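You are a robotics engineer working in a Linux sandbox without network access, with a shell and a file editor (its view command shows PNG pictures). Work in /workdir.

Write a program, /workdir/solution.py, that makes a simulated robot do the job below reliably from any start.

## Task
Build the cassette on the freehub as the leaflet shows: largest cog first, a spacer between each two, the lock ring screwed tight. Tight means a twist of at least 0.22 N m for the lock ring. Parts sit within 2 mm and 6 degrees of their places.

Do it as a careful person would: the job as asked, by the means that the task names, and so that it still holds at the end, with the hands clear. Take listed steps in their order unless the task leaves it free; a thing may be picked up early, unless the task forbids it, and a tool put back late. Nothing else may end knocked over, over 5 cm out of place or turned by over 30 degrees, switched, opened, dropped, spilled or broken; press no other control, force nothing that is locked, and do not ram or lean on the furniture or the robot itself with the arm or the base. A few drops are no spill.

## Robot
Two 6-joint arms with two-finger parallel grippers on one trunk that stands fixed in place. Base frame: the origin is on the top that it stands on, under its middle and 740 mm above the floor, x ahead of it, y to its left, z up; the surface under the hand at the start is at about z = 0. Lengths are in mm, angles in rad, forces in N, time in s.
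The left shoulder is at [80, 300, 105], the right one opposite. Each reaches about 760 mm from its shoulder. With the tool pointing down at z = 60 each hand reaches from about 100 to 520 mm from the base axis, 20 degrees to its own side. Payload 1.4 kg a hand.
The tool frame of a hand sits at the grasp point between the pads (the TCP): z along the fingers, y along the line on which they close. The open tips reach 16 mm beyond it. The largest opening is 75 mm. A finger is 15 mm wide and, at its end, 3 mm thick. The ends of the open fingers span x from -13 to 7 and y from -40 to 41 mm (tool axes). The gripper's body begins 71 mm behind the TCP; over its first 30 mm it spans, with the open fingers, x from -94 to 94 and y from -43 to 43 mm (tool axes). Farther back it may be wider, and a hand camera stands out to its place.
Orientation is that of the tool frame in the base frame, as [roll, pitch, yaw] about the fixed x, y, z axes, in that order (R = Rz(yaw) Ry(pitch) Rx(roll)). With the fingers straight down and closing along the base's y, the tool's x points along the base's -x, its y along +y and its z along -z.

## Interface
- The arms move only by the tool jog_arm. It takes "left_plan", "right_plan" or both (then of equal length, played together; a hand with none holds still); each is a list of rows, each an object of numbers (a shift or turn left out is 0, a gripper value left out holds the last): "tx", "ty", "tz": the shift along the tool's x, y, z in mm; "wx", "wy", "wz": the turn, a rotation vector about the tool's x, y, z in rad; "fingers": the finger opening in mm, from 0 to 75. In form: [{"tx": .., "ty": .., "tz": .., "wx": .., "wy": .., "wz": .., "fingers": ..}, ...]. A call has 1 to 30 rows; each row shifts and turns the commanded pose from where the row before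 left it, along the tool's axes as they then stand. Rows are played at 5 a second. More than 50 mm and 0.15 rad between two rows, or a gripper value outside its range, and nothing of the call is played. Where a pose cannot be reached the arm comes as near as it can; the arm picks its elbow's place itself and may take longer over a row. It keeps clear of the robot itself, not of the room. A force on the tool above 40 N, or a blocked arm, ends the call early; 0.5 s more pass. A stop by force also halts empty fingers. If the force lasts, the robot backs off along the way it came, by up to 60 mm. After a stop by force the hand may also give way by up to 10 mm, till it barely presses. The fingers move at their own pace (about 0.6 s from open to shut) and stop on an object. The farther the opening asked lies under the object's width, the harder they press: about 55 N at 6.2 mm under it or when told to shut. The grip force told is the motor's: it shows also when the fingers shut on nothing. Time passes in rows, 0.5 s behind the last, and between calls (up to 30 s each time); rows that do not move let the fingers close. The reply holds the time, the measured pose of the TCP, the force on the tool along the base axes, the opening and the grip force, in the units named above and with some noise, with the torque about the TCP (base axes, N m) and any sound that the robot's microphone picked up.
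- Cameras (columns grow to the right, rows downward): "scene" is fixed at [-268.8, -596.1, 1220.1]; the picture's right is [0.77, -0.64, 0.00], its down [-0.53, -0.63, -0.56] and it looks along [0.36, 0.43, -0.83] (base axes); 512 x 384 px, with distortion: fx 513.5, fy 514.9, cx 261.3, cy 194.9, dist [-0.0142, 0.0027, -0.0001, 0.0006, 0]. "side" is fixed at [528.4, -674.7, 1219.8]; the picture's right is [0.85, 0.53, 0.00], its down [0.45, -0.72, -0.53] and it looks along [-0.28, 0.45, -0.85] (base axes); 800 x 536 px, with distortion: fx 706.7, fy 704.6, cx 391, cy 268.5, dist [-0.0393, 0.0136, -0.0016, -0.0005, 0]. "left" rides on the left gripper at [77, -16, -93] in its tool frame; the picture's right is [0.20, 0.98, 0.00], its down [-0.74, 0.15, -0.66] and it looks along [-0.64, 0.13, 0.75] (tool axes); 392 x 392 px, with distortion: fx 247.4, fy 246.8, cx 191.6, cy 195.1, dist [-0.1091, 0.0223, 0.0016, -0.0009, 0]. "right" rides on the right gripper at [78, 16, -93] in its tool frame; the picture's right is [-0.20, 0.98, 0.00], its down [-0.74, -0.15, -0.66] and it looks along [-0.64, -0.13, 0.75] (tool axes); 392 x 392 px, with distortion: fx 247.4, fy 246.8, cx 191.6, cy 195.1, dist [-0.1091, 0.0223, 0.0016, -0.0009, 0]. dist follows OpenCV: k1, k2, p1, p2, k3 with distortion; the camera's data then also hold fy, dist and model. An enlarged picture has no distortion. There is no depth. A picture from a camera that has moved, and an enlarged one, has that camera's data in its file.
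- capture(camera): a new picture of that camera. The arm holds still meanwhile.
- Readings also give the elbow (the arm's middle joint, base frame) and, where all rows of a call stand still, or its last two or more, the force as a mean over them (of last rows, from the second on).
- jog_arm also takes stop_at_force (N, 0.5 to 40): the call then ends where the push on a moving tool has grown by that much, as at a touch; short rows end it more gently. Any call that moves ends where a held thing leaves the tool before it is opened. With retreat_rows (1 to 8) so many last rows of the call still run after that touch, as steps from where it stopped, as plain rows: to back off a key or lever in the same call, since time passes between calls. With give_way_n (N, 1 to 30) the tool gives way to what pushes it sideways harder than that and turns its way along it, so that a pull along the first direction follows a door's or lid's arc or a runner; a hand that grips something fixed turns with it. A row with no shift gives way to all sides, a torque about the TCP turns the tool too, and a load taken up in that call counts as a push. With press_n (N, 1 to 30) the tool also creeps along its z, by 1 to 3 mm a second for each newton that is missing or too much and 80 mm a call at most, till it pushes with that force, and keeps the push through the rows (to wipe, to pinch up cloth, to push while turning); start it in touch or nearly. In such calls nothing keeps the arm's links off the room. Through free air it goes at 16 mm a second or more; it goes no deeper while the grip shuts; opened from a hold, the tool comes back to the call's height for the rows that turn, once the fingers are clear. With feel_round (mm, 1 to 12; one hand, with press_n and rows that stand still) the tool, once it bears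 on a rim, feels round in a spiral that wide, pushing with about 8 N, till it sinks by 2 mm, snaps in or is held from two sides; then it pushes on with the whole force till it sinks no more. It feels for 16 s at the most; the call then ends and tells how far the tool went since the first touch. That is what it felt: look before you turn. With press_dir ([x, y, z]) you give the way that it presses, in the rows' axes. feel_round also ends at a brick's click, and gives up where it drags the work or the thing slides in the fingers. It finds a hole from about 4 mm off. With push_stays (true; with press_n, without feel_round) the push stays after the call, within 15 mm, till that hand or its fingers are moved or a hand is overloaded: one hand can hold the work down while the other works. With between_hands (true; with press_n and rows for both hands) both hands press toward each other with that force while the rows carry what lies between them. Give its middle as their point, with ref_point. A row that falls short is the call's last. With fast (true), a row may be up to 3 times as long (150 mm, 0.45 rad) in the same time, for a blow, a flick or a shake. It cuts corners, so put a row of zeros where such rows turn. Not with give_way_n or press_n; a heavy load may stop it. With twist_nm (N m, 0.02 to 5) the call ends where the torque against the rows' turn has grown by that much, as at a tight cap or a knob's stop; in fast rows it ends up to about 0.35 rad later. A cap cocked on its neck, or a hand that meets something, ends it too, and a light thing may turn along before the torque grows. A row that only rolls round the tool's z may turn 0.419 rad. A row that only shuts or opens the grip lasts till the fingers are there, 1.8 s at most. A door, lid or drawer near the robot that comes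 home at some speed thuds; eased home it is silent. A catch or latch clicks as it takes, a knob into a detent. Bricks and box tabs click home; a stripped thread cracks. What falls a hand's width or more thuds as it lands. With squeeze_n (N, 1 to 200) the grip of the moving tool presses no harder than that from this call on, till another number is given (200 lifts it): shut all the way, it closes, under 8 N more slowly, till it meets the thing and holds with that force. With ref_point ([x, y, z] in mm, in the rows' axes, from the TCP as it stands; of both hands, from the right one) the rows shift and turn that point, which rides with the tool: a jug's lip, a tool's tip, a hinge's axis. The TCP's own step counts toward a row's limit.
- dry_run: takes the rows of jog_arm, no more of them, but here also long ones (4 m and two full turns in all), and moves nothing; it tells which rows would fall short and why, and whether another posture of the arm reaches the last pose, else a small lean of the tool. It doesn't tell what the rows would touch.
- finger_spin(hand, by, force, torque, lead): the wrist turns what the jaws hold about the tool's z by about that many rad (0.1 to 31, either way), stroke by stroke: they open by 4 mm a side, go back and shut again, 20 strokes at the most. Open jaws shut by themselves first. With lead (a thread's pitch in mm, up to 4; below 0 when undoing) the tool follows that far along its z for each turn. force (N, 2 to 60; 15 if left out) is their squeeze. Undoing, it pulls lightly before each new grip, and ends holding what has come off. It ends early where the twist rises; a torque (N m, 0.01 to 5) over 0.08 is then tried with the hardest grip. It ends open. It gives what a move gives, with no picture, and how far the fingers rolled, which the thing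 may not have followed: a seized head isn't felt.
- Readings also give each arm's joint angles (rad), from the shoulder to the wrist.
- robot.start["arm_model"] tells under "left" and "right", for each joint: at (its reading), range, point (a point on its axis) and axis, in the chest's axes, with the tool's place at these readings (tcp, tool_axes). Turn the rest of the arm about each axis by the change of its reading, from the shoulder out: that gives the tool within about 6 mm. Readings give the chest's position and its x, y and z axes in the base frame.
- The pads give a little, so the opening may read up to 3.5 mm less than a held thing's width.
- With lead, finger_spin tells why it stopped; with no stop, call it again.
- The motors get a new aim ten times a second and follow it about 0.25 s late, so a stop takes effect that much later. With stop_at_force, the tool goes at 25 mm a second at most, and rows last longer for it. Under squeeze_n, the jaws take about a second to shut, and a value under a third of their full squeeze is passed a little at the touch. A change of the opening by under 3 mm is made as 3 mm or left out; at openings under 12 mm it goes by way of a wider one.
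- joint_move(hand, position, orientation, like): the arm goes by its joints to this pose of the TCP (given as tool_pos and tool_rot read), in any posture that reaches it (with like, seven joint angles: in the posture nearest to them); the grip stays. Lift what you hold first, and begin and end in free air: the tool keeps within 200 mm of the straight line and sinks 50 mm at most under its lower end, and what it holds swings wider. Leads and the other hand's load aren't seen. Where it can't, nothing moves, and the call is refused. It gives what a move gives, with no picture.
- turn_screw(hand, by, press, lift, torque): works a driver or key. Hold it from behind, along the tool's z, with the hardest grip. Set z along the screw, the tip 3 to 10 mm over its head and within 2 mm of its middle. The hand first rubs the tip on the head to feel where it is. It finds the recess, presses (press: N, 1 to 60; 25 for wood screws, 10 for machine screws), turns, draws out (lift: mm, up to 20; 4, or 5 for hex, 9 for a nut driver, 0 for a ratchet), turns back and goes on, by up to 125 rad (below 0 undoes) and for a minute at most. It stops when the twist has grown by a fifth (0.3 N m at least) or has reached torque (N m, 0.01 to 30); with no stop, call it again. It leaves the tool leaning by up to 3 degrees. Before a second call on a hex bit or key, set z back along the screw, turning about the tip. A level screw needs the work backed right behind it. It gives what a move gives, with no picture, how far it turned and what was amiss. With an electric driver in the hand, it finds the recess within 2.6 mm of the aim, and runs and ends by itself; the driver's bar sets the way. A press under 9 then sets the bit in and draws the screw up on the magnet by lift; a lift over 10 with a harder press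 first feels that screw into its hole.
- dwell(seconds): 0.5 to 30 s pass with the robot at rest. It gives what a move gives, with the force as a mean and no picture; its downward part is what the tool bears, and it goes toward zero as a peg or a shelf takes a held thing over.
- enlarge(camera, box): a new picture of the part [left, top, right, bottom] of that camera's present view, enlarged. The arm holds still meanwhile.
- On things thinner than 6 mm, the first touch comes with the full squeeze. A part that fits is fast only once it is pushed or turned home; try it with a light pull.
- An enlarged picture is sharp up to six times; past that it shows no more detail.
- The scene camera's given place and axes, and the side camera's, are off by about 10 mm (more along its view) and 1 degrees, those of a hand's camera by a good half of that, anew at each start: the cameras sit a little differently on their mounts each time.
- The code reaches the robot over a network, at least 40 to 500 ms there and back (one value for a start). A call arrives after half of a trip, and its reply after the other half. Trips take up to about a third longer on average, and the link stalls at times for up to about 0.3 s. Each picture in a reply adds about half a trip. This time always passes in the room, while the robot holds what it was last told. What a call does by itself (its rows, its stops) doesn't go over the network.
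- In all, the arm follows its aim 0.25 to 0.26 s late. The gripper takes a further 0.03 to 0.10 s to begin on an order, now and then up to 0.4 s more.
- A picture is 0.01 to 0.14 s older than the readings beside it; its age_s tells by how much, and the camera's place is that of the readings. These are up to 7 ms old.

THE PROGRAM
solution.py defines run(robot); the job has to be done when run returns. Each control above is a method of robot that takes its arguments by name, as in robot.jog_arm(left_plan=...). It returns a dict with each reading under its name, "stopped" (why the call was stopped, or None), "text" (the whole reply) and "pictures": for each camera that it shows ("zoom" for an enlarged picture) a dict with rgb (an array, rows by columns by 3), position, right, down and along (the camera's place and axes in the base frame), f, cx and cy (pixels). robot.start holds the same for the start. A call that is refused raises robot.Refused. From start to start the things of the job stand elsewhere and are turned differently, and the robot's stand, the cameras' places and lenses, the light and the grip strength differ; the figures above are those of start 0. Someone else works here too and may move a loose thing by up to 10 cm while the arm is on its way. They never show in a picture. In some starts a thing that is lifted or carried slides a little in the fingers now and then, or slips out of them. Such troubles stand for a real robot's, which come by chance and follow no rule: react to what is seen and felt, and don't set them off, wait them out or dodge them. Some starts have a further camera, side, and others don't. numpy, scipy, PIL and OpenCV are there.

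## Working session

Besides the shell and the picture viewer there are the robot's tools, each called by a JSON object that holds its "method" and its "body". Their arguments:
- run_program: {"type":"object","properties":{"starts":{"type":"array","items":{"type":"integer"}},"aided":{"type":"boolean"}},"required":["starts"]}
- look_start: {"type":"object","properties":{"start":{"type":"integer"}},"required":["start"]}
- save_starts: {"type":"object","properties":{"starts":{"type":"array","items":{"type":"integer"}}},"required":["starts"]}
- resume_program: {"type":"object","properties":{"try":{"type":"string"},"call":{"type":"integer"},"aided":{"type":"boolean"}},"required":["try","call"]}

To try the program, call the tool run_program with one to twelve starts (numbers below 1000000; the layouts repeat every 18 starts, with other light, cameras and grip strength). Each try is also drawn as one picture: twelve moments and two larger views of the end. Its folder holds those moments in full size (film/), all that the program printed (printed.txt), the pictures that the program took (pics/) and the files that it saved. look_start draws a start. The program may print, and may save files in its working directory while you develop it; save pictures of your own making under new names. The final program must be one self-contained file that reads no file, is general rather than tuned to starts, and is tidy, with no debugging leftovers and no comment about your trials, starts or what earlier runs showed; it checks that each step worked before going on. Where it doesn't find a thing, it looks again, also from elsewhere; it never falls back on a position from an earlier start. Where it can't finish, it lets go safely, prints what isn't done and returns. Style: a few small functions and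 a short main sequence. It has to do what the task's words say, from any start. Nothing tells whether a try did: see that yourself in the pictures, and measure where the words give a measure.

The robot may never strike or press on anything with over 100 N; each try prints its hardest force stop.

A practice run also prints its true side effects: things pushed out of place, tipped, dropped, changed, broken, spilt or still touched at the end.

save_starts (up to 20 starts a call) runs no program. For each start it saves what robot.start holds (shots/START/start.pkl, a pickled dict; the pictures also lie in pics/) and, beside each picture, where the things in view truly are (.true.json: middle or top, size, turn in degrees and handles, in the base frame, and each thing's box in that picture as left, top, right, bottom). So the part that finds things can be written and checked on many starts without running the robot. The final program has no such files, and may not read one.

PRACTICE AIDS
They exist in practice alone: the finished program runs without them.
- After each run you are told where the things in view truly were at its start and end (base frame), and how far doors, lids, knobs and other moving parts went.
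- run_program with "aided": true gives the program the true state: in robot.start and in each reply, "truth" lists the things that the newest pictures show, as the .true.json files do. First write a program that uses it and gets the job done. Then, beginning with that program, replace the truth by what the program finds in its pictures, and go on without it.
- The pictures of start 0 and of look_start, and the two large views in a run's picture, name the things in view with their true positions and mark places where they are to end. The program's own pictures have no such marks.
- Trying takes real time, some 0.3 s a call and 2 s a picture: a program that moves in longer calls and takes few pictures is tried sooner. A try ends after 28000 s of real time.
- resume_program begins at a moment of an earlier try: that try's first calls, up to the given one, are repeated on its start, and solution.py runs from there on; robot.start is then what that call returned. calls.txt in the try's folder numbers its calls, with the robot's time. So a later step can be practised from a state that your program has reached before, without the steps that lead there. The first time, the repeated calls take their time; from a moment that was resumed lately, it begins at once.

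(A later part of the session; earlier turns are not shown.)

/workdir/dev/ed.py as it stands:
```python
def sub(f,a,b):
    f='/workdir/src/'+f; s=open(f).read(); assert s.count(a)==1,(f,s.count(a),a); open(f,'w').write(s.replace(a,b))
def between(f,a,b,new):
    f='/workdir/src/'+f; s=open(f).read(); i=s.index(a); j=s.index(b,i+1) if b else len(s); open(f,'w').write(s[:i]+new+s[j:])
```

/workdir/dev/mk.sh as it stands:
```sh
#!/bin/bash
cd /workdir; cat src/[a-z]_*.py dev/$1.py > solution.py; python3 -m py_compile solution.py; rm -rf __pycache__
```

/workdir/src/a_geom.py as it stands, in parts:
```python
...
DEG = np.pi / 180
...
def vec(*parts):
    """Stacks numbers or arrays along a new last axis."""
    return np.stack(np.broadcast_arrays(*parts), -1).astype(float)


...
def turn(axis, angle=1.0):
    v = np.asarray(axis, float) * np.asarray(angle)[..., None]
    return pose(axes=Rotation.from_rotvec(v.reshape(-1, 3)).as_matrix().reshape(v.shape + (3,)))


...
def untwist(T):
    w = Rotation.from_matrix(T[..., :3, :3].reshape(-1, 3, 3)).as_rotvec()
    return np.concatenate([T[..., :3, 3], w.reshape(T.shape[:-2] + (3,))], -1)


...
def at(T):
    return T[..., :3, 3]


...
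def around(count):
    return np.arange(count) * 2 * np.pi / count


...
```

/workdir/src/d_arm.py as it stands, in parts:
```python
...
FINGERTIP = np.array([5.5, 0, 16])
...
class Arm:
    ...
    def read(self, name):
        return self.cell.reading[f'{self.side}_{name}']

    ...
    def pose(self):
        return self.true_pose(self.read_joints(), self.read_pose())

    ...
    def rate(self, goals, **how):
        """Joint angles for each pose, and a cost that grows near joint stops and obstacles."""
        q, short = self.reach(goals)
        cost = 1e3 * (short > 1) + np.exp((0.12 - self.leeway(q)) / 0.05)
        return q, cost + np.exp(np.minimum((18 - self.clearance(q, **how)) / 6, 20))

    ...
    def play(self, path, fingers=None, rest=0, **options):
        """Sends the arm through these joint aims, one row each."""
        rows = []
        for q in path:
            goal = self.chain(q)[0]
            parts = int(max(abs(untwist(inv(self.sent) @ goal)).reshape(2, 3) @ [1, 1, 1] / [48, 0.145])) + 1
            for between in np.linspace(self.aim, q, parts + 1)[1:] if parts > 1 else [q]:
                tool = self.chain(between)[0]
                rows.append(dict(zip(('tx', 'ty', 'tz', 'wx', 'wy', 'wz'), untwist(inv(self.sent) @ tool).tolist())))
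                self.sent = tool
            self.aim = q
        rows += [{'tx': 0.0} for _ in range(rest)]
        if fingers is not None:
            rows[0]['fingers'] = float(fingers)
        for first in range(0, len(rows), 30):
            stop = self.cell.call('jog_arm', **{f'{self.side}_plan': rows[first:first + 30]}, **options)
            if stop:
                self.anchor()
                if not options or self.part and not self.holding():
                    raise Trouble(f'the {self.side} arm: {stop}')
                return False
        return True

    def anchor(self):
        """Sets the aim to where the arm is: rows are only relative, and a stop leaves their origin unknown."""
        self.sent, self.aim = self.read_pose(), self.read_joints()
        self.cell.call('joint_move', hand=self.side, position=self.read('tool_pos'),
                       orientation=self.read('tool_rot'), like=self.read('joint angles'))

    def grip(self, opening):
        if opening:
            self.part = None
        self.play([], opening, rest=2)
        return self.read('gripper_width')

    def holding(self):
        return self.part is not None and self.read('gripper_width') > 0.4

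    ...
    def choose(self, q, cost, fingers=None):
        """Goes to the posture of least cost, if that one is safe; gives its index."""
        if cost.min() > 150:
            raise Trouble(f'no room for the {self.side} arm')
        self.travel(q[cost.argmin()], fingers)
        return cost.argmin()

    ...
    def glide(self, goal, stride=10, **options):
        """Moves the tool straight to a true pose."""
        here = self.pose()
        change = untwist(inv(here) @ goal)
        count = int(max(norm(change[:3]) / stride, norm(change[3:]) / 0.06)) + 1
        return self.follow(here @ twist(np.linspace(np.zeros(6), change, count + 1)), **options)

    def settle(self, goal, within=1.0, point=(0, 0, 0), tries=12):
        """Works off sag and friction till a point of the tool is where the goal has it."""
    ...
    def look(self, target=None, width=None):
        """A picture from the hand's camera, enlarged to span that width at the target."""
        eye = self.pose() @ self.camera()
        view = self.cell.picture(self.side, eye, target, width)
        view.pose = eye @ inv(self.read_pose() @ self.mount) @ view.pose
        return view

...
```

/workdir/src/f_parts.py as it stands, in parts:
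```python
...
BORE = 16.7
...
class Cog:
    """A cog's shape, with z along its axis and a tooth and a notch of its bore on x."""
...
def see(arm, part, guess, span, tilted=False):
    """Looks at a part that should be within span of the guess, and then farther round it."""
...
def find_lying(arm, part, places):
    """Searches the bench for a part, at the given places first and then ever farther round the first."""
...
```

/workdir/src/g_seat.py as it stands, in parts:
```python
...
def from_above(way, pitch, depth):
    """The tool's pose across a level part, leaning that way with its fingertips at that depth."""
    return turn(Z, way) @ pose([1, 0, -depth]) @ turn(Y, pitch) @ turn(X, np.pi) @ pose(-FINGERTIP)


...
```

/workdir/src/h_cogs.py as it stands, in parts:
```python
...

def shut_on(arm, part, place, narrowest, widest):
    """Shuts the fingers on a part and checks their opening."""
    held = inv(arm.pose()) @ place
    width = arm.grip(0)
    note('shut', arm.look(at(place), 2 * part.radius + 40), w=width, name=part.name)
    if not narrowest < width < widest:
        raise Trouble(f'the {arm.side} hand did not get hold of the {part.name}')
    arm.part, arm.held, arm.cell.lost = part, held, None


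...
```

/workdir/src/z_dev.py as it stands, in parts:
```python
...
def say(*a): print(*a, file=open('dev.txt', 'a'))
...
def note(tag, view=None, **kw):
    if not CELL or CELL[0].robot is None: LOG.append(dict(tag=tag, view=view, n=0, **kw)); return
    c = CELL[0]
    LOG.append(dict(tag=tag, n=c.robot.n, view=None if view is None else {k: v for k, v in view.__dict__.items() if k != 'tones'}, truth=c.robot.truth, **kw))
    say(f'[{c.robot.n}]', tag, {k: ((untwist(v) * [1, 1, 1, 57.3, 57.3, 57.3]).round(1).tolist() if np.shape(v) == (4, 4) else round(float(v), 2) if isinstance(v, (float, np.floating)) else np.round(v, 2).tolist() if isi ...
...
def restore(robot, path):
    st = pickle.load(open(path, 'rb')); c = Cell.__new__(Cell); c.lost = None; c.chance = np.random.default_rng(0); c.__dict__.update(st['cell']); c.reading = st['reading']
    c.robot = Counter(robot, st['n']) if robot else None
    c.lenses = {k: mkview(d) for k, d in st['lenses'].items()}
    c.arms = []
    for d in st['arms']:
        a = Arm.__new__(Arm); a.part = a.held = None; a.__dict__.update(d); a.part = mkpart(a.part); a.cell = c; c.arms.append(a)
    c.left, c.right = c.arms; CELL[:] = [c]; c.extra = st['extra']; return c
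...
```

View /workdir/pics/m.png

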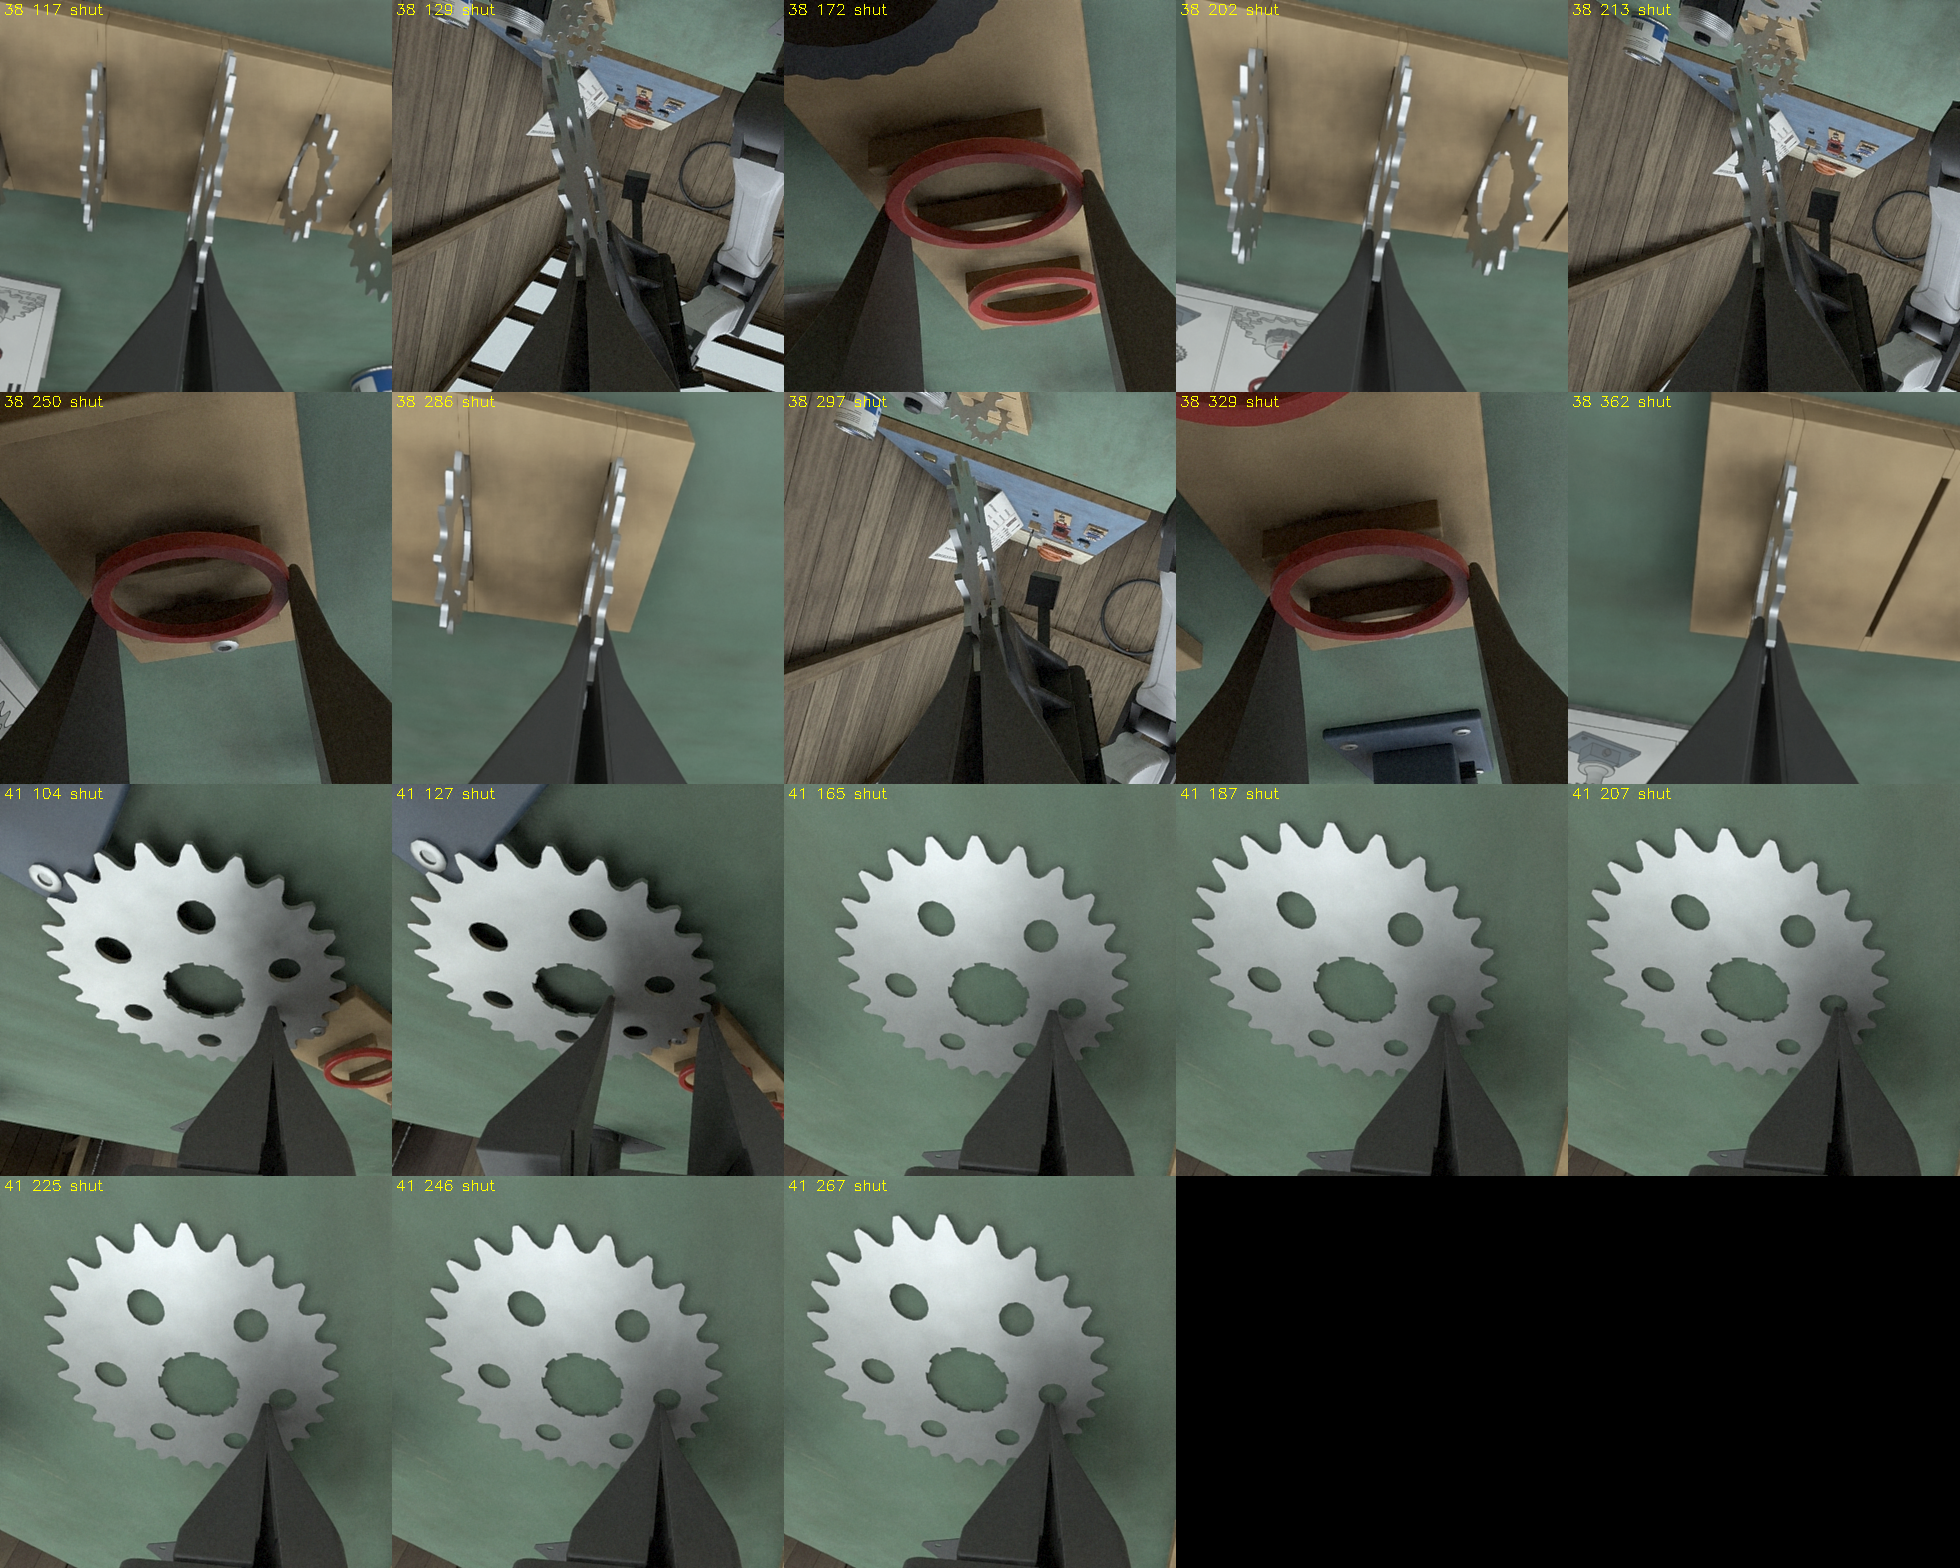

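```bash
cd /workdir/dev; python3 - <<'EOF'
from ed import *
sub('d_arm.py',"if not options or self.part and not self.holding():","if not {'stop_at_force', 'twist_nm'} & set(options) or self.part and not self.holding():")
sub('d_arm.py',"    def grip(self, opening):","    def grip(self, opening, squeeze=200):")
sub('d_arm.py',"self.play([], opening, rest=2)","self.play([], opening, rest=2, squeeze_n=squeeze)")
sub('h_cogs.py',"def shut_on(arm, part, place, narrowest, widest):","def shut_on(arm, part, place, narrowest, widest, squeeze=200):")
sub('h_cogs.py',"    width = arm.grip(0)\n","    width = arm.grip(0, squeeze)\n")
EOF
cat > xf.py <<'EOF'
def trial(c, arm, cog, place, pitch, press, squeeze, extra=12):
    span = cog.radius - 4 - BORE
    gaps = around(cog.teeth) + np.pi / cog.teeth
    holds = turn(Z, gaps + np.pi / 2) @ pose(-(BORE + span / 2) * Y) @ from_above(0, pitch*DEG, 1.5)
    q, cost = arm.rate(pose(30 * Z) @ place @ holds, opening=span + extra, skip=6)
    cost = cost + arm.rate(place @ holds, opening=span + extra, skip=6)[1]
    grip = place @ holds[arm.choose(q, cost, span + extra)]
    place = see(arm, cog, place, 10, True)
    grips = place @ holds
    grip = grips[norm(untwist(inv(grip) @ grips)[:, 3:], axis=1).argmin()]
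    arm.settle(pose(8 * Z) @ grip, 1.2, FINGERTIP)
    arm.glide(pose(-press * Z) @ grip, 3, rest=1)
    F=np.array(arm.read('contact_force')); e=untwist(inv(grip)@arm.pose())*[1,1,1,57,57,57]
    w=arm.grip(0, squeeze); F2=np.array(arm.read('contact_force')); g=arm.read('grasp_force')
    note('shut', arm.look(at(place), 2 * cog.radius + 40), w=w, name=cog.name)
    ws=[]
    if w>3:
        T=arm.pose()
        for goal in (pose(25*Z)@T, pose(25*Z)@T@turn(X,.25), pose(25*Z)@T@turn(Y,.3), pose(5*Z)@T):
            try: arm.glide(goal)
            except Trouble: pass
            ws.append(arm.read('gripper_width'))
        arm.grip(w+10)
    say('TRIAL', (pitch,press,squeeze), 'err',e.round(1),'F',F,F2,'w',w,g,ws)
    arm.glide(pose(30*Z)@arm.pose())
    return place
def experiment(robot):
    c=restore(robot,'/workdir/runs/027_start41/cp_ready.pkl'); c.robot.n=135; c.reading=robot.start; c.right.anchor(); c.left.anchor(); c.rack=125
    cog=Cog(28); place=find_lying(c.left,cog,[vec(-140,-45,0)])
    for v in [(8,9,12),(8,9,6),(8,9,20),(1,9,12),(18,9,12),(8,18,12),(1,18,20),(8,18,200),(1,9,6),(18,9,6),(8,4,10)]:
        place=trial(c,c.left,cog,place,*v)
EOF
./mk.sh xf; sed -n 133,137p ../runs/027_start41/calls.txt
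```

```text
133 327.8 s jog_arm
134 329.5 s jog_arm
135 334.5 s jog_arm
136 334.8 s enlarge
137 344.7 s jog_arm
```

{"method": "resume_program", "body": {"try": "027_start41", "call": 135, "aided": true}}

```text
start 41: the program ran to its end; ended at 607 s after 166 calls; force stops 0; side effects: none; picture: runs/028_start41/film.png
truly, at the start (base frame, mm): twenty-eight tooth cog middle [340.0, 293.0, 65.0], turned 90.0 degrees; cog spacer middle [270.0, -200.0, 17.0], turned -90.0 degrees; twenty-four tooth cog middle [340.0, 193.0, 57.0], turned 90.0 degrees; cog spacer middle [270.0, -275.0, 17.0], turned -90.0 degrees; twenty-one tooth cog middle [340.0, 393.0, 50.0], turned 90.0 degrees; cog spacer middle [270.0, -350.0, 17.0], turned -90.0 degrees; eighteen tooth cog middle [339.0, 145.0, 44.0], turned 0.0 degrees; cog spacer middle [357.0, -209.0, 14.0], turned -96.0 degrees; sixteen tooth cog middle [339.0, 245.0, 40.0], turned 0.0 degrees; cog spacer middle [356.0, -275.0, 17.0], turned -95.0 degrees; fourteen tooth cog middle [338.0, 345.0, 36.0], turned 0.0 degrees; lock ring middle [355.0, -352.0, 20.0], turned -88.0 degrees; leaflet middle [507.0, -79.0, 133.0], turned -87.0 degrees; enamel mug middle [630.0, -580.0, 40.0], turned -76.0 degrees; small enamel tin middle [630.0, 580.0, 36.0], turned -110.0 degrees
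truly, at the end (base frame, mm): twenty-eight tooth cog middle [117.0, -53.0, 1.0], turned -62.0 degrees; cog spacer middle [270.0, -200.0, 17.0], turned -90.0 degrees; twenty-four tooth cog middle [340.0, 193.0, 57.0], turned 90.0 degrees; cog spacer middle [270.0, -275.0, 17.0], turned -90.0 degrees; twenty-one tooth cog middle [340.0, 393.0, 50.0], turned 90.0 degrees; cog spacer middle [270.0, -350.0, 17.0], turned -90.0 degrees; eighteen tooth cog middle [339.0, 145.0, 44.0], turned 0.0 degrees; cog spacer middle [357.0, -209.0, 14.0], turned -96.0 degrees; sixteen tooth cog middle [339.0, 245.0, 40.0], turned 0.0 degrees; cog spacer middle [356.0, -275.0, 17.0], turned -95.0 degrees; fourteen tooth cog middle [338.0, 345.0, 36.0], turned 0.0 degrees; lock ring middle [355.0, -352.0, 20.0], turned -88.0 degrees; leaflet middle [507.0, -79.0, 133.0], turned -87.0 degrees; enamel mug middle [630.0, -580.0, 40.0], turned -76.0 degrees
```

```bash
cd /workdir; grep "TRIAL\|STOP\|Error\|SOUND\|refused" $(ls -d runs/* | tail -1)/dev.txt | cut -c1-200
```

```text
[149] STOP jog_arm stopped in row 3 (left hand): the held thing left the tool; the commanded pose is now the 
TRIAL (8, 9, 12) err [ 1.1 -1.  -0.6 -0.   0.2 -0.1] F [ 0.5 -0.6  6.1] [ 1.3 -0.6  6.1] w 41.2 13.5 [0.0, 0.0, 0.0, 0.0]
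TRIAL (8, 9, 6) err [-4.4  2.6 -2.1 -0.9 -1.   0.1] F [0.5 0.  0.4] [ 0.7 -0.8  4.4] w 0.4 0.1 []
[180] STOP jog_arm stopped in row 3 (left hand): the held thing left the tool; the commanded pose is now the 
TRIAL (8, 9, 20) err [-4.4  1.9 -0.5 -0.4 -0.8  0.1] F [0.5 0.2 2.9] [0.5 0.3 4.1] w 42.0 17.8 [0.0, 0.0, 0.0, 0.0]
TRIAL (1, 9, 12) err [-1.8  0.8 -0.5 -0.  -0.3 -0.3] F [-0.2 -1.9  7.5] [-0.2 -0.3  6.2] w 42.0 13.2 [42.0, 42.0, 42.0, 42.0]
[210] STOP jog_arm stopped in row 3 (left hand): the held thing left the tool; the commanded pose is now the 
TRIAL (18, 9, 12) err [-3.  -0.7  0.4  0.1 -0.7 -0.2] F [ 0.5 -0.9  7.3] [ 0.9 -0.2  6.6] w 42.4 11.1 [5.6, 0.0, 0.0, 0.0]
[224] STOP jog_arm stopped in row 3 (left hand): the held thing left the tool; the commanded pose is now the 
TRIAL (8, 18, 12) err [ 0.3 -0.1 -0.  -0.2 -0.3 -0.4] F [ 0.2 -1.4 12.2] [-0.4  0.6 12.4] w 42.4 11.3 [12.0, 0.0, 0.0, 0.0]
TRIAL (1, 18, 20) err [-1.9  0.2 -0.1 -0.2 -0.5 -0.2] F [ 1.3 -2.9 11.5] [ 1.8 -2.6 10.6] w 42.0 17.0 [42.0, 42.0, 42.0, 41.6]
[253] STOP jog_arm stopped in row 1 (left hand): the held thing left the tool; the commanded pose is now the 
TRIAL (8, 18, 200) err [-1.6  0.5  0.1 -0.  -0.9 -0.2] F [0.7 0.7 9.6] [-1.8 -0.2 26.1] w 38.8 22.0 [0.0, 0.0, 0.0, 0.0]
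[267] STOP jog_arm stopped in row 3 (left hand): the held thing left the tool; the commanded pose is now the 
TRIAL (1, 9, 6) err [ 0.   0.  -0.5  0.  -0.   0.1] F [ 0.9 -0.7  6.5] [ 0.1 -0.9  6.8] w 44.0 5.6 [22.8, 0.0, 0.0, 0.0]
[282] STOP jog_arm stopped in row 3 (left hand): the held thing left the tool; the commanded pose is now the 
TRIAL (18, 9, 6) err [ 0.1 -0.7 -0.5  0.2 -0.1 -0.2] F [-1.8  0.1  7.8] [-0.1  2.8  4.9] w 39.6 20.0 [18.0, 0.8, 0.8, 0.8]
TRIAL (8, 4, 10) err [-0.7  1.3 -0.4 -0.1  0.  -0.1] F [ 0.  -0.1  5.6] [ 0.3 -0.9  5.9] w 43.2 9.3 [43.2, 43.2, 43.2, 43.2]
```

```bash
cd /workdir; ls; wc -l src/*; cat dev/mk.sh; cat dev/xd.py; cat dev/xf.py
```

```text
dev
pics
runs
shots
solution.py
src
start0
   94 src/a_geom.py
  147 src/b_view.py
   88 src/c_hub.py
  296 src/d_arm.py
   84 src/e_cal.py
  129 src/f_parts.py
   76 src/g_seat.py
  169 src/h_cogs.py
  116 src/i_rings.py
   74 src/j_main.py
   42 src/z_dev.py
 1315 total
#!/bin/bash
cd /workdir; cat src/[a-z]_*.py dev/$1.py > solution.py; python3 -m py_compile solution.py; rm -rf __pycache__
def experiment(robot):
    c=fresh(robot)
    get_ready(c); say('ribs',np.angle(c.ribs)/9/DEG%40); checkpoint('ready')
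    last=0
    for add,part in steps():
        persist(c,add,part)
        if add is add_cog: last=part.teeth
        checkpoint(part.name.split()[-1]+str(last))
    print('DONE', c.robot.n, c.reading['clock'])
def trial(c, arm, cog, place, pitch, press, squeeze, extra=12):
    span = cog.radius - 4 - BORE
    gaps = around(cog.teeth) + np.pi / cog.teeth
    holds = turn(Z, gaps + np.pi / 2) @ pose(-(BORE + span / 2) * Y) @ from_above(0, pitch*DEG, 1.5)
    q, cost = arm.rate(pose(30 * Z) @ place @ holds, opening=span + extra, skip=6)
    cost = cost + arm.rate(place @ holds, opening=span + extra, skip=6)[1]
    grip = place @ holds[arm.choose(q, cost, span + extra)]
    place = see(arm, cog, place, 10, True)
    grips = place @ holds
    grip = grips[norm(untwist(inv(grip) @ grips)[:, 3:], axis=1).argmin()]
    arm.settle(pose(8 * Z) @ grip, 1.2, FINGERTIP)
    arm.glide(pose(-press * Z) @ grip, 3, rest=1)
    F=np.array(arm.read('contact_force')); e=untwist(inv(grip)@arm.pose())*[1,1,1,57,57,57]
    w=arm.grip(0, squeeze); F2=np.array(arm.read('contact_force')); g=arm.read('grasp_force')
    note('shut', arm.look(at(place), 2 * cog.radius + 40), w=w, name=cog.name)
    ws=[]
    if w>3:
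        T=arm.pose()
        for goal in (pose(25*Z)@T, pose(25*Z)@T@turn(X,.25), pose(25*Z)@T@turn(Y,.3), pose(5*Z)@T):
            try: arm.glide(goal)
            except Trouble: pass
            ws.append(arm.read('gripper_width'))
        arm.grip(w+10)
    say('TRIAL', (pitch,press,squeeze), 'err',e.round(1),'F',F,F2,'w',w,g,ws)
    arm.glide(pose(30*Z)@arm.pose())
    return place
def experiment(robot):
    c=restore(robot,'/workdir/runs/027_start41/cp_ready.pkl'); c.robot.n=135; c.reading=robot.start; c.right.anchor(); c.left.anchor(); c.rack=125
    cog=Cog(28); place=find_lying(c.left,cog,[vec(-140,-45,0)])
    for v in [(8,9,12),(8,9,6),(8,9,20),(1,9,12),(18,9,12),(8,18,12),(1,18,20),(8,18,200),(1,9,6),(18,9,6),(8,4,10)]:
        place=trial(c,c.left,cog,place,*v)
```

```bash
cd /workdir; cat src/a_geom.py src/b_view.py src/c_hub.py
```

```text
"""Builds the cassette on the freehub.

All places are kept in the hub's frame: origin on the bench under its axle, z up, lengths in mm.
"""
import cv2
import numpy as np
from numpy.linalg import inv, norm
from scipy.optimize import least_squares
from scipy.spatial.transform import Rotation

X, Y, Z = np.eye(3)
DEG = np.pi / 180


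class Trouble(Exception):
    """A step did not work."""


class Lost(Trouble):
    """A step did not work, and trying it again would not help."""


# ---------------------------------------------------------------- geometry

def vec(*parts):
    """Stacks numbers or arrays along a new last axis."""
    return np.stack(np.broadcast_arrays(*parts), -1).astype(float)


def unit(v):
    return v / (norm(v, axis=-1, keepdims=True) + 1e-12)


def grid(*axes):
    """All combinations of the given values, as one flat array for each axis."""
    return [a.ravel() for a in np.meshgrid(*axes, indexing='ij')]


def pose(place=(0, 0, 0), axes=np.eye(3)):
    T = np.zeros(np.broadcast_shapes(np.shape(place)[:-1], np.shape(axes)[:-2]) + (4, 4))
    T[..., :3, :3], T[..., :3, 3], T[..., 3, 3] = axes, place, 1
    return T


def turn(axis, angle=1.0):
    v = np.asarray(axis, float) * np.asarray(angle)[..., None]
    return pose(axes=Rotation.from_rotvec(v.reshape(-1, 3)).as_matrix().reshape(v.shape + (3,)))


def twist(x):
    return pose(x[..., :3]) @ turn(x[..., 3:])


def untwist(T):
    w = Rotation.from_matrix(T[..., :3, :3].reshape(-1, 3, 3)).as_rotvec()
    return np.concatenate([T[..., :3, 3], w.reshape(T.shape[:-2] + (3,))], -1)


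def frame(place, z, y):
    z = unit(np.asarray(z, float))
    x = unit(np.cross(y, z))
    return pose(place, np.stack(np.broadcast_arrays(x, np.cross(z, x), z), -1))


def apply(T, points):
    points = np.asarray(points, float)
    moved = np.atleast_2d(points) @ np.swapaxes(T[..., :3, :3], -1, -2) + T[..., None, :3, 3]
    return moved[..., 0, :] if points.ndim == 1 else moved


def at(T):
    return T[..., :3, 3]


def polar(radius, angle, z=0):
    return vec(radius * np.cos(angle), radius * np.sin(angle), z)


def bearing(point):
    return np.arctan2(point[..., 1], point[..., 0])


def back(distance):
    return pose([0, 0, -distance])


def around(count):
    return np.arange(count) * 2 * np.pi / count


def wrap(angle, period=2 * np.pi):
    return (angle + period / 2) % period - period / 2


# ---------------------------------------------------------------- pictures

class View:
    """A picture with its lens and the camera's pose."""

    def __init__(self, picture):
        self.rgb = picture['rgb']
        self.f = np.array([picture['f'], picture.get('fy', picture['f'])])
        self.centre = np.array([picture['cx'], picture['cy']])
        self.dist = picture.get('dist', np.zeros(5))
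        self.pose = frame(picture['position'], picture['along'], picture['down'])
        self.size = np.array(self.rgb.shape[1::-1])
        self.tones = cv2.GaussianBlur(np.sqrt(self.rgb.astype(np.float32) / 255), (0, 0), 0.8)

    def pixels(self, points):
        p = apply(inv(self.pose), points)
        x, y = (p[..., i] / np.maximum(p[..., 2], 1e-3) for i in (0, 1))
        r2 = np.minimum(x * x + y * y, 3)
        k1, k2, p1, p2, _ = self.dist
        gain = 1 + k1 * r2 + k2 * r2 * r2
        return self.centre + self.f * vec(x * gain + 2 * p1 * x * y + p2 * (r2 + 2 * x * x),
                                          y * gain + 2 * p2 * x * y + p1 * (r2 + 2 * y * y))

    def rays(self, pixels):
        flat = (np.reshape(pixels, (-1, 1, 2)) - self.centre) / self.f
        flat = cv2.undistortPoints(flat, np.eye(3), np.array(self.dist, float))[:, 0]
        return unit(vec(*flat.T, 1)) @ self.pose[:3, :3].T

    def on_level(self, pixels, z):
        rays, eye = self.rays(pixels), at(self.pose)
        return eye + rays * (z - eye[2]) / np.minimum(rays[:, 2:], -1e-3)

    def eye(self, T):
        """The camera's place in a thing's frame."""
        return apply(inv(T), at(self.pose))

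    def near(self, T, span, stride):
        """Copies of a pose, shifted across the line of sight and a little along it."""
        strides = np.arange(-span, span + 0.1, stride)
        axes = frame(at(T), at(T) - at(self.pose), self.pose[:3, 1])[:3, :3]
        return pose(vec(*grid(strides, strides, [-4, 0, 4])) @ axes.T) @ T

    def scale(self, T):
        """Pixels for each millimetre at a thing's place."""
        return self.f[0] / norm(at(T) - at(self.pose))

    def holds(self, pixels, border=2):
        return ((pixels > border) & (pixels < self.size - 1 - border)).all(-1)


def sample(image, pixels):
    flat = pixels.reshape(-1, 2).astype(np.float32)
    padded = np.pad(flat, ((0, -len(flat) % 4096), (0, 0))).reshape(-1, 4096, 2)
    values = cv2.remap(image, padded, None, cv2.INTER_LINEAR, borderMode=cv2.BORDER_REPLICATE)
    return values.reshape((-1,) + image.shape[2:])[:len(flat)].reshape(pixels.shape[:-1] + image.shape[2:])


def step(x, width):
    return 0.5 + 0.5 * np.tanh(x / width / 2)


def circle(radius, z, count, middle=(0, 0, 0)):
    """An edge: pairs of a point on it and a point just further along it."""
    a = around(count)
    return np.stack([polar(radius, a, z), polar(radius, a + 0.01, z)], 1) + middle


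def line(start, end, count):
    points = np.linspace(start, end, count)
    return np.stack([points, points + 0.2 * unit(points[1] - points[0])], 1)


def hidden(points, eye, cylinders):
    """Which points lie behind one of the cylinders (radius, foot, top) round the z axis."""
    way = eye - points
    rise = np.where(abs(way[:, 2]) < 1e-6, 1e-6, way[:, 2])
    nearest = -(points[:, :2] * way[:, :2]).sum(1) / ((way[:, :2] ** 2).sum(1) + 1e-9)
    covered = np.zeros(len(points), bool)
    for radius, foot, top in cylinders:
        a, b = (foot + 0.03 - points[:, 2]) / rise, (top - 0.03 - points[:, 2]) / rise
        low, high = np.maximum(np.minimum(a, b), 0), np.minimum(np.maximum(a, b), 1)
        closest = points[:, :2] + np.clip(nearest, low, high)[:, None] * way[:, :2]
        covered |= (low < high) & (norm(closest, axis=1) < radius - 0.05)
    return covered


def find_edges(view, pairs, reach):
    """For each edge point, the nearest clear edge in the picture: its pixel, normal and weight."""
    here = view.pixels(pairs[:, 0])
    along = unit(view.pixels(pairs[:, 1]) - here)
    normal = vec(-along[:, 1], along[:, 0])
    offsets = np.arange(-reach - 1, reach + 1.01, 0.5)
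    across = here[:, None] + offsets[:, None] * normal[:, None]
    profile = sample(view.tones, across + np.array([-1, 0, 1])[:, None, None, None] * along[:, None]).mean(0)
    slope = norm(profile[:, 2:] - profile[:, :-2], axis=2)
    before, mid, after, offsets = slope[:, :-2], slope[:, 1:-1], slope[:, 2:], offsets[2:-2]
    score = np.minimum(mid, 0.06) * (mid >= before) * (mid >= after) * np.exp(-1.1 * (offsets / reach) ** 2)
    best = np.arange(len(here)), score.argmax(1)
    shift = 0.25 * (before - after)[best] / np.minimum((before - 2 * mid + after)[best], -1e-9)
    weight = np.clip((mid[best] - 0.008) / 0.03, 0, 1) * (score[best] > 0) * view.holds(here)
    return here + (offsets[best[1]] + np.clip(shift, -0.5, 0.5))[:, None] * normal, normal, weight


def fit(view, edges, T, slack, reaches):
    """Moves a shape until its edges lie on the picture's; gives its pose and the share that match.

    edges(eye) gives the shape's visible edges in its own frame; slack is how far it is
    expected to shift along and turn about its own axes.
    """
    x, share, slack = np.zeros(6), 0, np.array(slack, float)
    nudges = np.vstack([np.zeros(6), np.diag([0.01] * 3 + [1e-4] * 3)])
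    for reach in reaches:
        pairs = edges(view.eye(T @ twist(x)))
        if len(pairs) < 10:
            return T, 0
        found, normal, weight = find_edges(view, apply(T @ twist(x), pairs), reach)
        for _ in range(5):
            miss = ((view.pixels(apply(T @ twist(x + nudges), pairs[:, 0])) - found) * normal).sum(-1)
            slope = (miss[1:] - miss[0]) / nudges[1:].sum(1)[:, None]
            trust = weight ** 2 / (1 + (5 * miss[0] / reach) ** 2) / reach
            x = x - np.linalg.solve((slope * trust) @ slope.T + np.diag(slack ** -2),
                                    (slope * trust) @ miss[0] + x / slack ** 2)
        share = np.mean((abs(miss[0]) < 0.8) & (weight > 0.3))
    return T @ twist(x), share


def best_fit(view, edges, guesses, slack, shake, reaches, restarts=14):
    """The best fit from the guesses, and from shaken copies of the best so far."""
    best = max((fit(view, edges, T, slack, reaches) for T in guesses), key=lambda entry: entry[1])
    for nudge in np.random.default_rng(0).normal(size=(restarts, 6)) * shake:
        best = max(best, fit(view, edges, best[0] @ twist(nudge), slack, reaches), key=lambda entry: entry[1])
    return best


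def match(view, pairs, poses, blur):
    """How well the picture's edges run along a shape's edges, for each of many poses."""
    dx, dy = (cv2.Sobel(view.tones, -1, *order, scale=1 / 8) for order in ((1, 0), (0, 1)))
    field = np.dstack([(dy * dy - dx * dx).sum(2), -2 * (dx * dy).sum(2)]) / ((dx * dx + dy * dy).sum(2) + 3e-4)[..., None]
    field = cv2.GaussianBlur(field, (0, 0), blur)
    scores = []
    for some in np.array_split(poses, len(poses) * len(pairs) // 200000 + 1):
        here = view.pixels(apply(some, pairs[:, 0]))
        x, y = np.moveaxis(unit(view.pixels(apply(some, pairs[:, 1])) - here), -1, 0)
        scores.append(((sample(field, here) * vec(x * x - y * y, 2 * x * y)).sum(-1) * view.holds(here)).mean(1))
    return np.concatenate(scores)


# ---------------------------------------------------------------- the hub

HUB_MIDDLE = pose([0, 0, 70])
SEAT, TIP = 92.0, 130.8
SPLINE = 2 * np.pi / 9
HUB_BODY = [(4.65, 130, 134.6), (14.75, 120, 130.4), (15.75, 122.4, 127), (16.8, 89, 118), (21.6, 86, 89),
            (28.6, 84.6, 87), (28.55, 38.9, 41.55), (13, 38, 83), (23.5, 7, 30)]


def hub_edges(eye):
    eye = apply(HUB_MIDDLE, eye)
    tops = np.vstack([circle(4.65, 134.6, 24), circle(14.8, 130.4, 48), circle(28.6, 87, 60), circle(28.55, 41.55, 60)])
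    parts = [tops[unit(tops[:, 0, :2]) @ unit(eye[:2]) < 0.2],
             circle(4.65, TIP, 24), circle(15.75, 122.4, 48), circle(28.6, 84.6, 60), circle(28.55, 38.9, 60)]
    for s in (1, -1):
        parts += [circle(3.7, 7.9, 12, (25.8 * s, y, 0)) for y in (44.45, -44.45)]
        z = 0.9 + 6.15 * (s * eye[:2] < (34.05, 52.9))
        parts += [line((34.05 * s, -49, z[0]), (34.05 * s, 49, z[0]), 24),
                  line((-30, 52.9 * s, z[1]), (30, 52.9 * s, z[1]), 16)]
    pairs = np.vstack(parts)
    return pairs[~hidden(pairs[:, 0], eye, HUB_BODY)] - at(HUB_MIDDLE)


def rib_wave(view, middle):
    """The ninefold ripple of the ribs' feet on the seat, as a complex number whose angle gives their turn."""
    hub = middle @ inv(HUB_MIDDLE)
    offsets, weight = np.linspace(-65, 65, 121) * DEG, np.hanning(121)
    angle = bearing(view.eye(hub)) + offsets
    tones = sample(view.tones, view.pixels(apply(hub, polar(np.linspace(14.8, 18.8, 9), angle[:, None], SEAT)))).mean(2)
    ripple = tones.mean(1) - np.polyval(np.polyfit(offsets, tones.mean(1), 2, w=weight ** 0.5), offsets)
    return -np.average(ripple * np.exp(9j * angle), weights=weight)


def hues(view):
    """Brightness, blueness and redness of each pixel against the green bench (as logarithms)."""
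    logs = np.log(cv2.GaussianBlur(view.rgb.astype(np.float32), (0, 0), 0.8) + 4)
    green = (logs[..., 1] - logs[..., 0] > 0.1) & (logs[..., 1] > logs[..., 2])
    logs -= np.median(logs[green], 0) if green.sum() > 200 else logs.mean() + np.float32([-0.2, 0.15, -0.05])
    return logs.mean(2), logs[..., 2] - logs[..., 1], logs[..., 0] - logs[..., 1]


def spot_hub(view, places, span):
    """Searches round the places for the blue plate, bright steel and dark body; gives a score and the hub's middle."""
    bright, blue, red = hues(view)
    plate = step(blue - 0.28, 0.04) * step(0.25 - red, 0.04)
    steel = step(bright - 0.05, 0.08) * step(blue - 0.05, 0.04) * step(red - 0.1, 0.04)
    dark = step(-0.45 - bright, 0.08) * (1 - plate)
    patches = [(plate, vec(*grid(np.linspace(-30, 30, 6), np.linspace(-50, 50, 9)), 6.5)),
               (steel, polar(10, around(12), TIP)), (dark, polar(2, around(4), 136)), (steel, polar(25, around(20), 88)),
               (dark, polar(17.2, *grid(around(12), [97, 105, 113])))]
    eye, strides, best = at(view.pose), np.arange(-span, span + 1, 2), (-1, None)
    for place in np.atleast_2d(places):
        sight = place - eye
        shifts = vec(*grid(strides, strides)) * view.f / norm(sight)
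        seen = [(image, points[~hidden(points, at(HUB_MIDDLE) - sight, HUB_BODY)]) for image, points in patches]
        for roll, scale in zip(*grid([-0.08, 0, 0.08], [0.93, 1, 1.07])):
            T = pose(eye + sight * scale) @ turn(unit(sight), roll) @ inv(HUB_MIDDLE)
            score = sum(sample(image, view.pixels(apply(T, points)) + shifts[:, None]).mean(1)
                        for image, points in seen if len(points))
            if score.max() > best[0]:
                ray = view.rays(view.pixels(place) + shifts[score.argmax()])[0]
                best = score.max(), pose(eye) @ turn(np.cross(unit(sight), ray)) @ pose(-eye) @ T @ HUB_MIDDLE
    return best


def tip_edges(eye):
    pairs = hub_edges(eye)
    across = unit(np.cross(Z, eye))
    sides = [line(s * r * across + foot * Z, s * r * across + top * Z, 6) - at(HUB_MIDDLE)
             for s in (1, -1) for r, foot, top in ((15.7, 124, 128.5), (4.65, 131.5, 133.5))]
    return np.vstack([pairs[pairs[:, 0, 2] + at(HUB_MIDDLE)[2] > 122]] + sides * int(unit(eye - 60 * Z)[2] < 0.8))


def spot_tip(view):
    """Where the hub's frame appears to be, going by its threaded tip; gives the share of edges that match too."""
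    places = view.near(HUB_MIDDLE @ pose(60 * Z), 8, 0.5) @ pose(-60 * Z)
    places = places[np.argsort(-match(view, tip_edges(view.eye(HUB_MIDDLE)), places, 1.5))[:40:5]]
    middle, share = best_fit(view, tip_edges, places, [2] * 3 + [1e-3] * 3, [1, 1, 1, 0, 0, 0], (6, 3, 2), 6)
    note('tip', view, T=middle, share=share)
    return middle @ inv(HUB_MIDDLE), share


def true_on_tip(arm):
    """The correction that makes the arm's camera see the hub's tip where it is."""
    hub, share = spot_tip(arm.look(TIP * Z, 60))
    return inv(hub) if share > 0.4 else np.eye(4)
```

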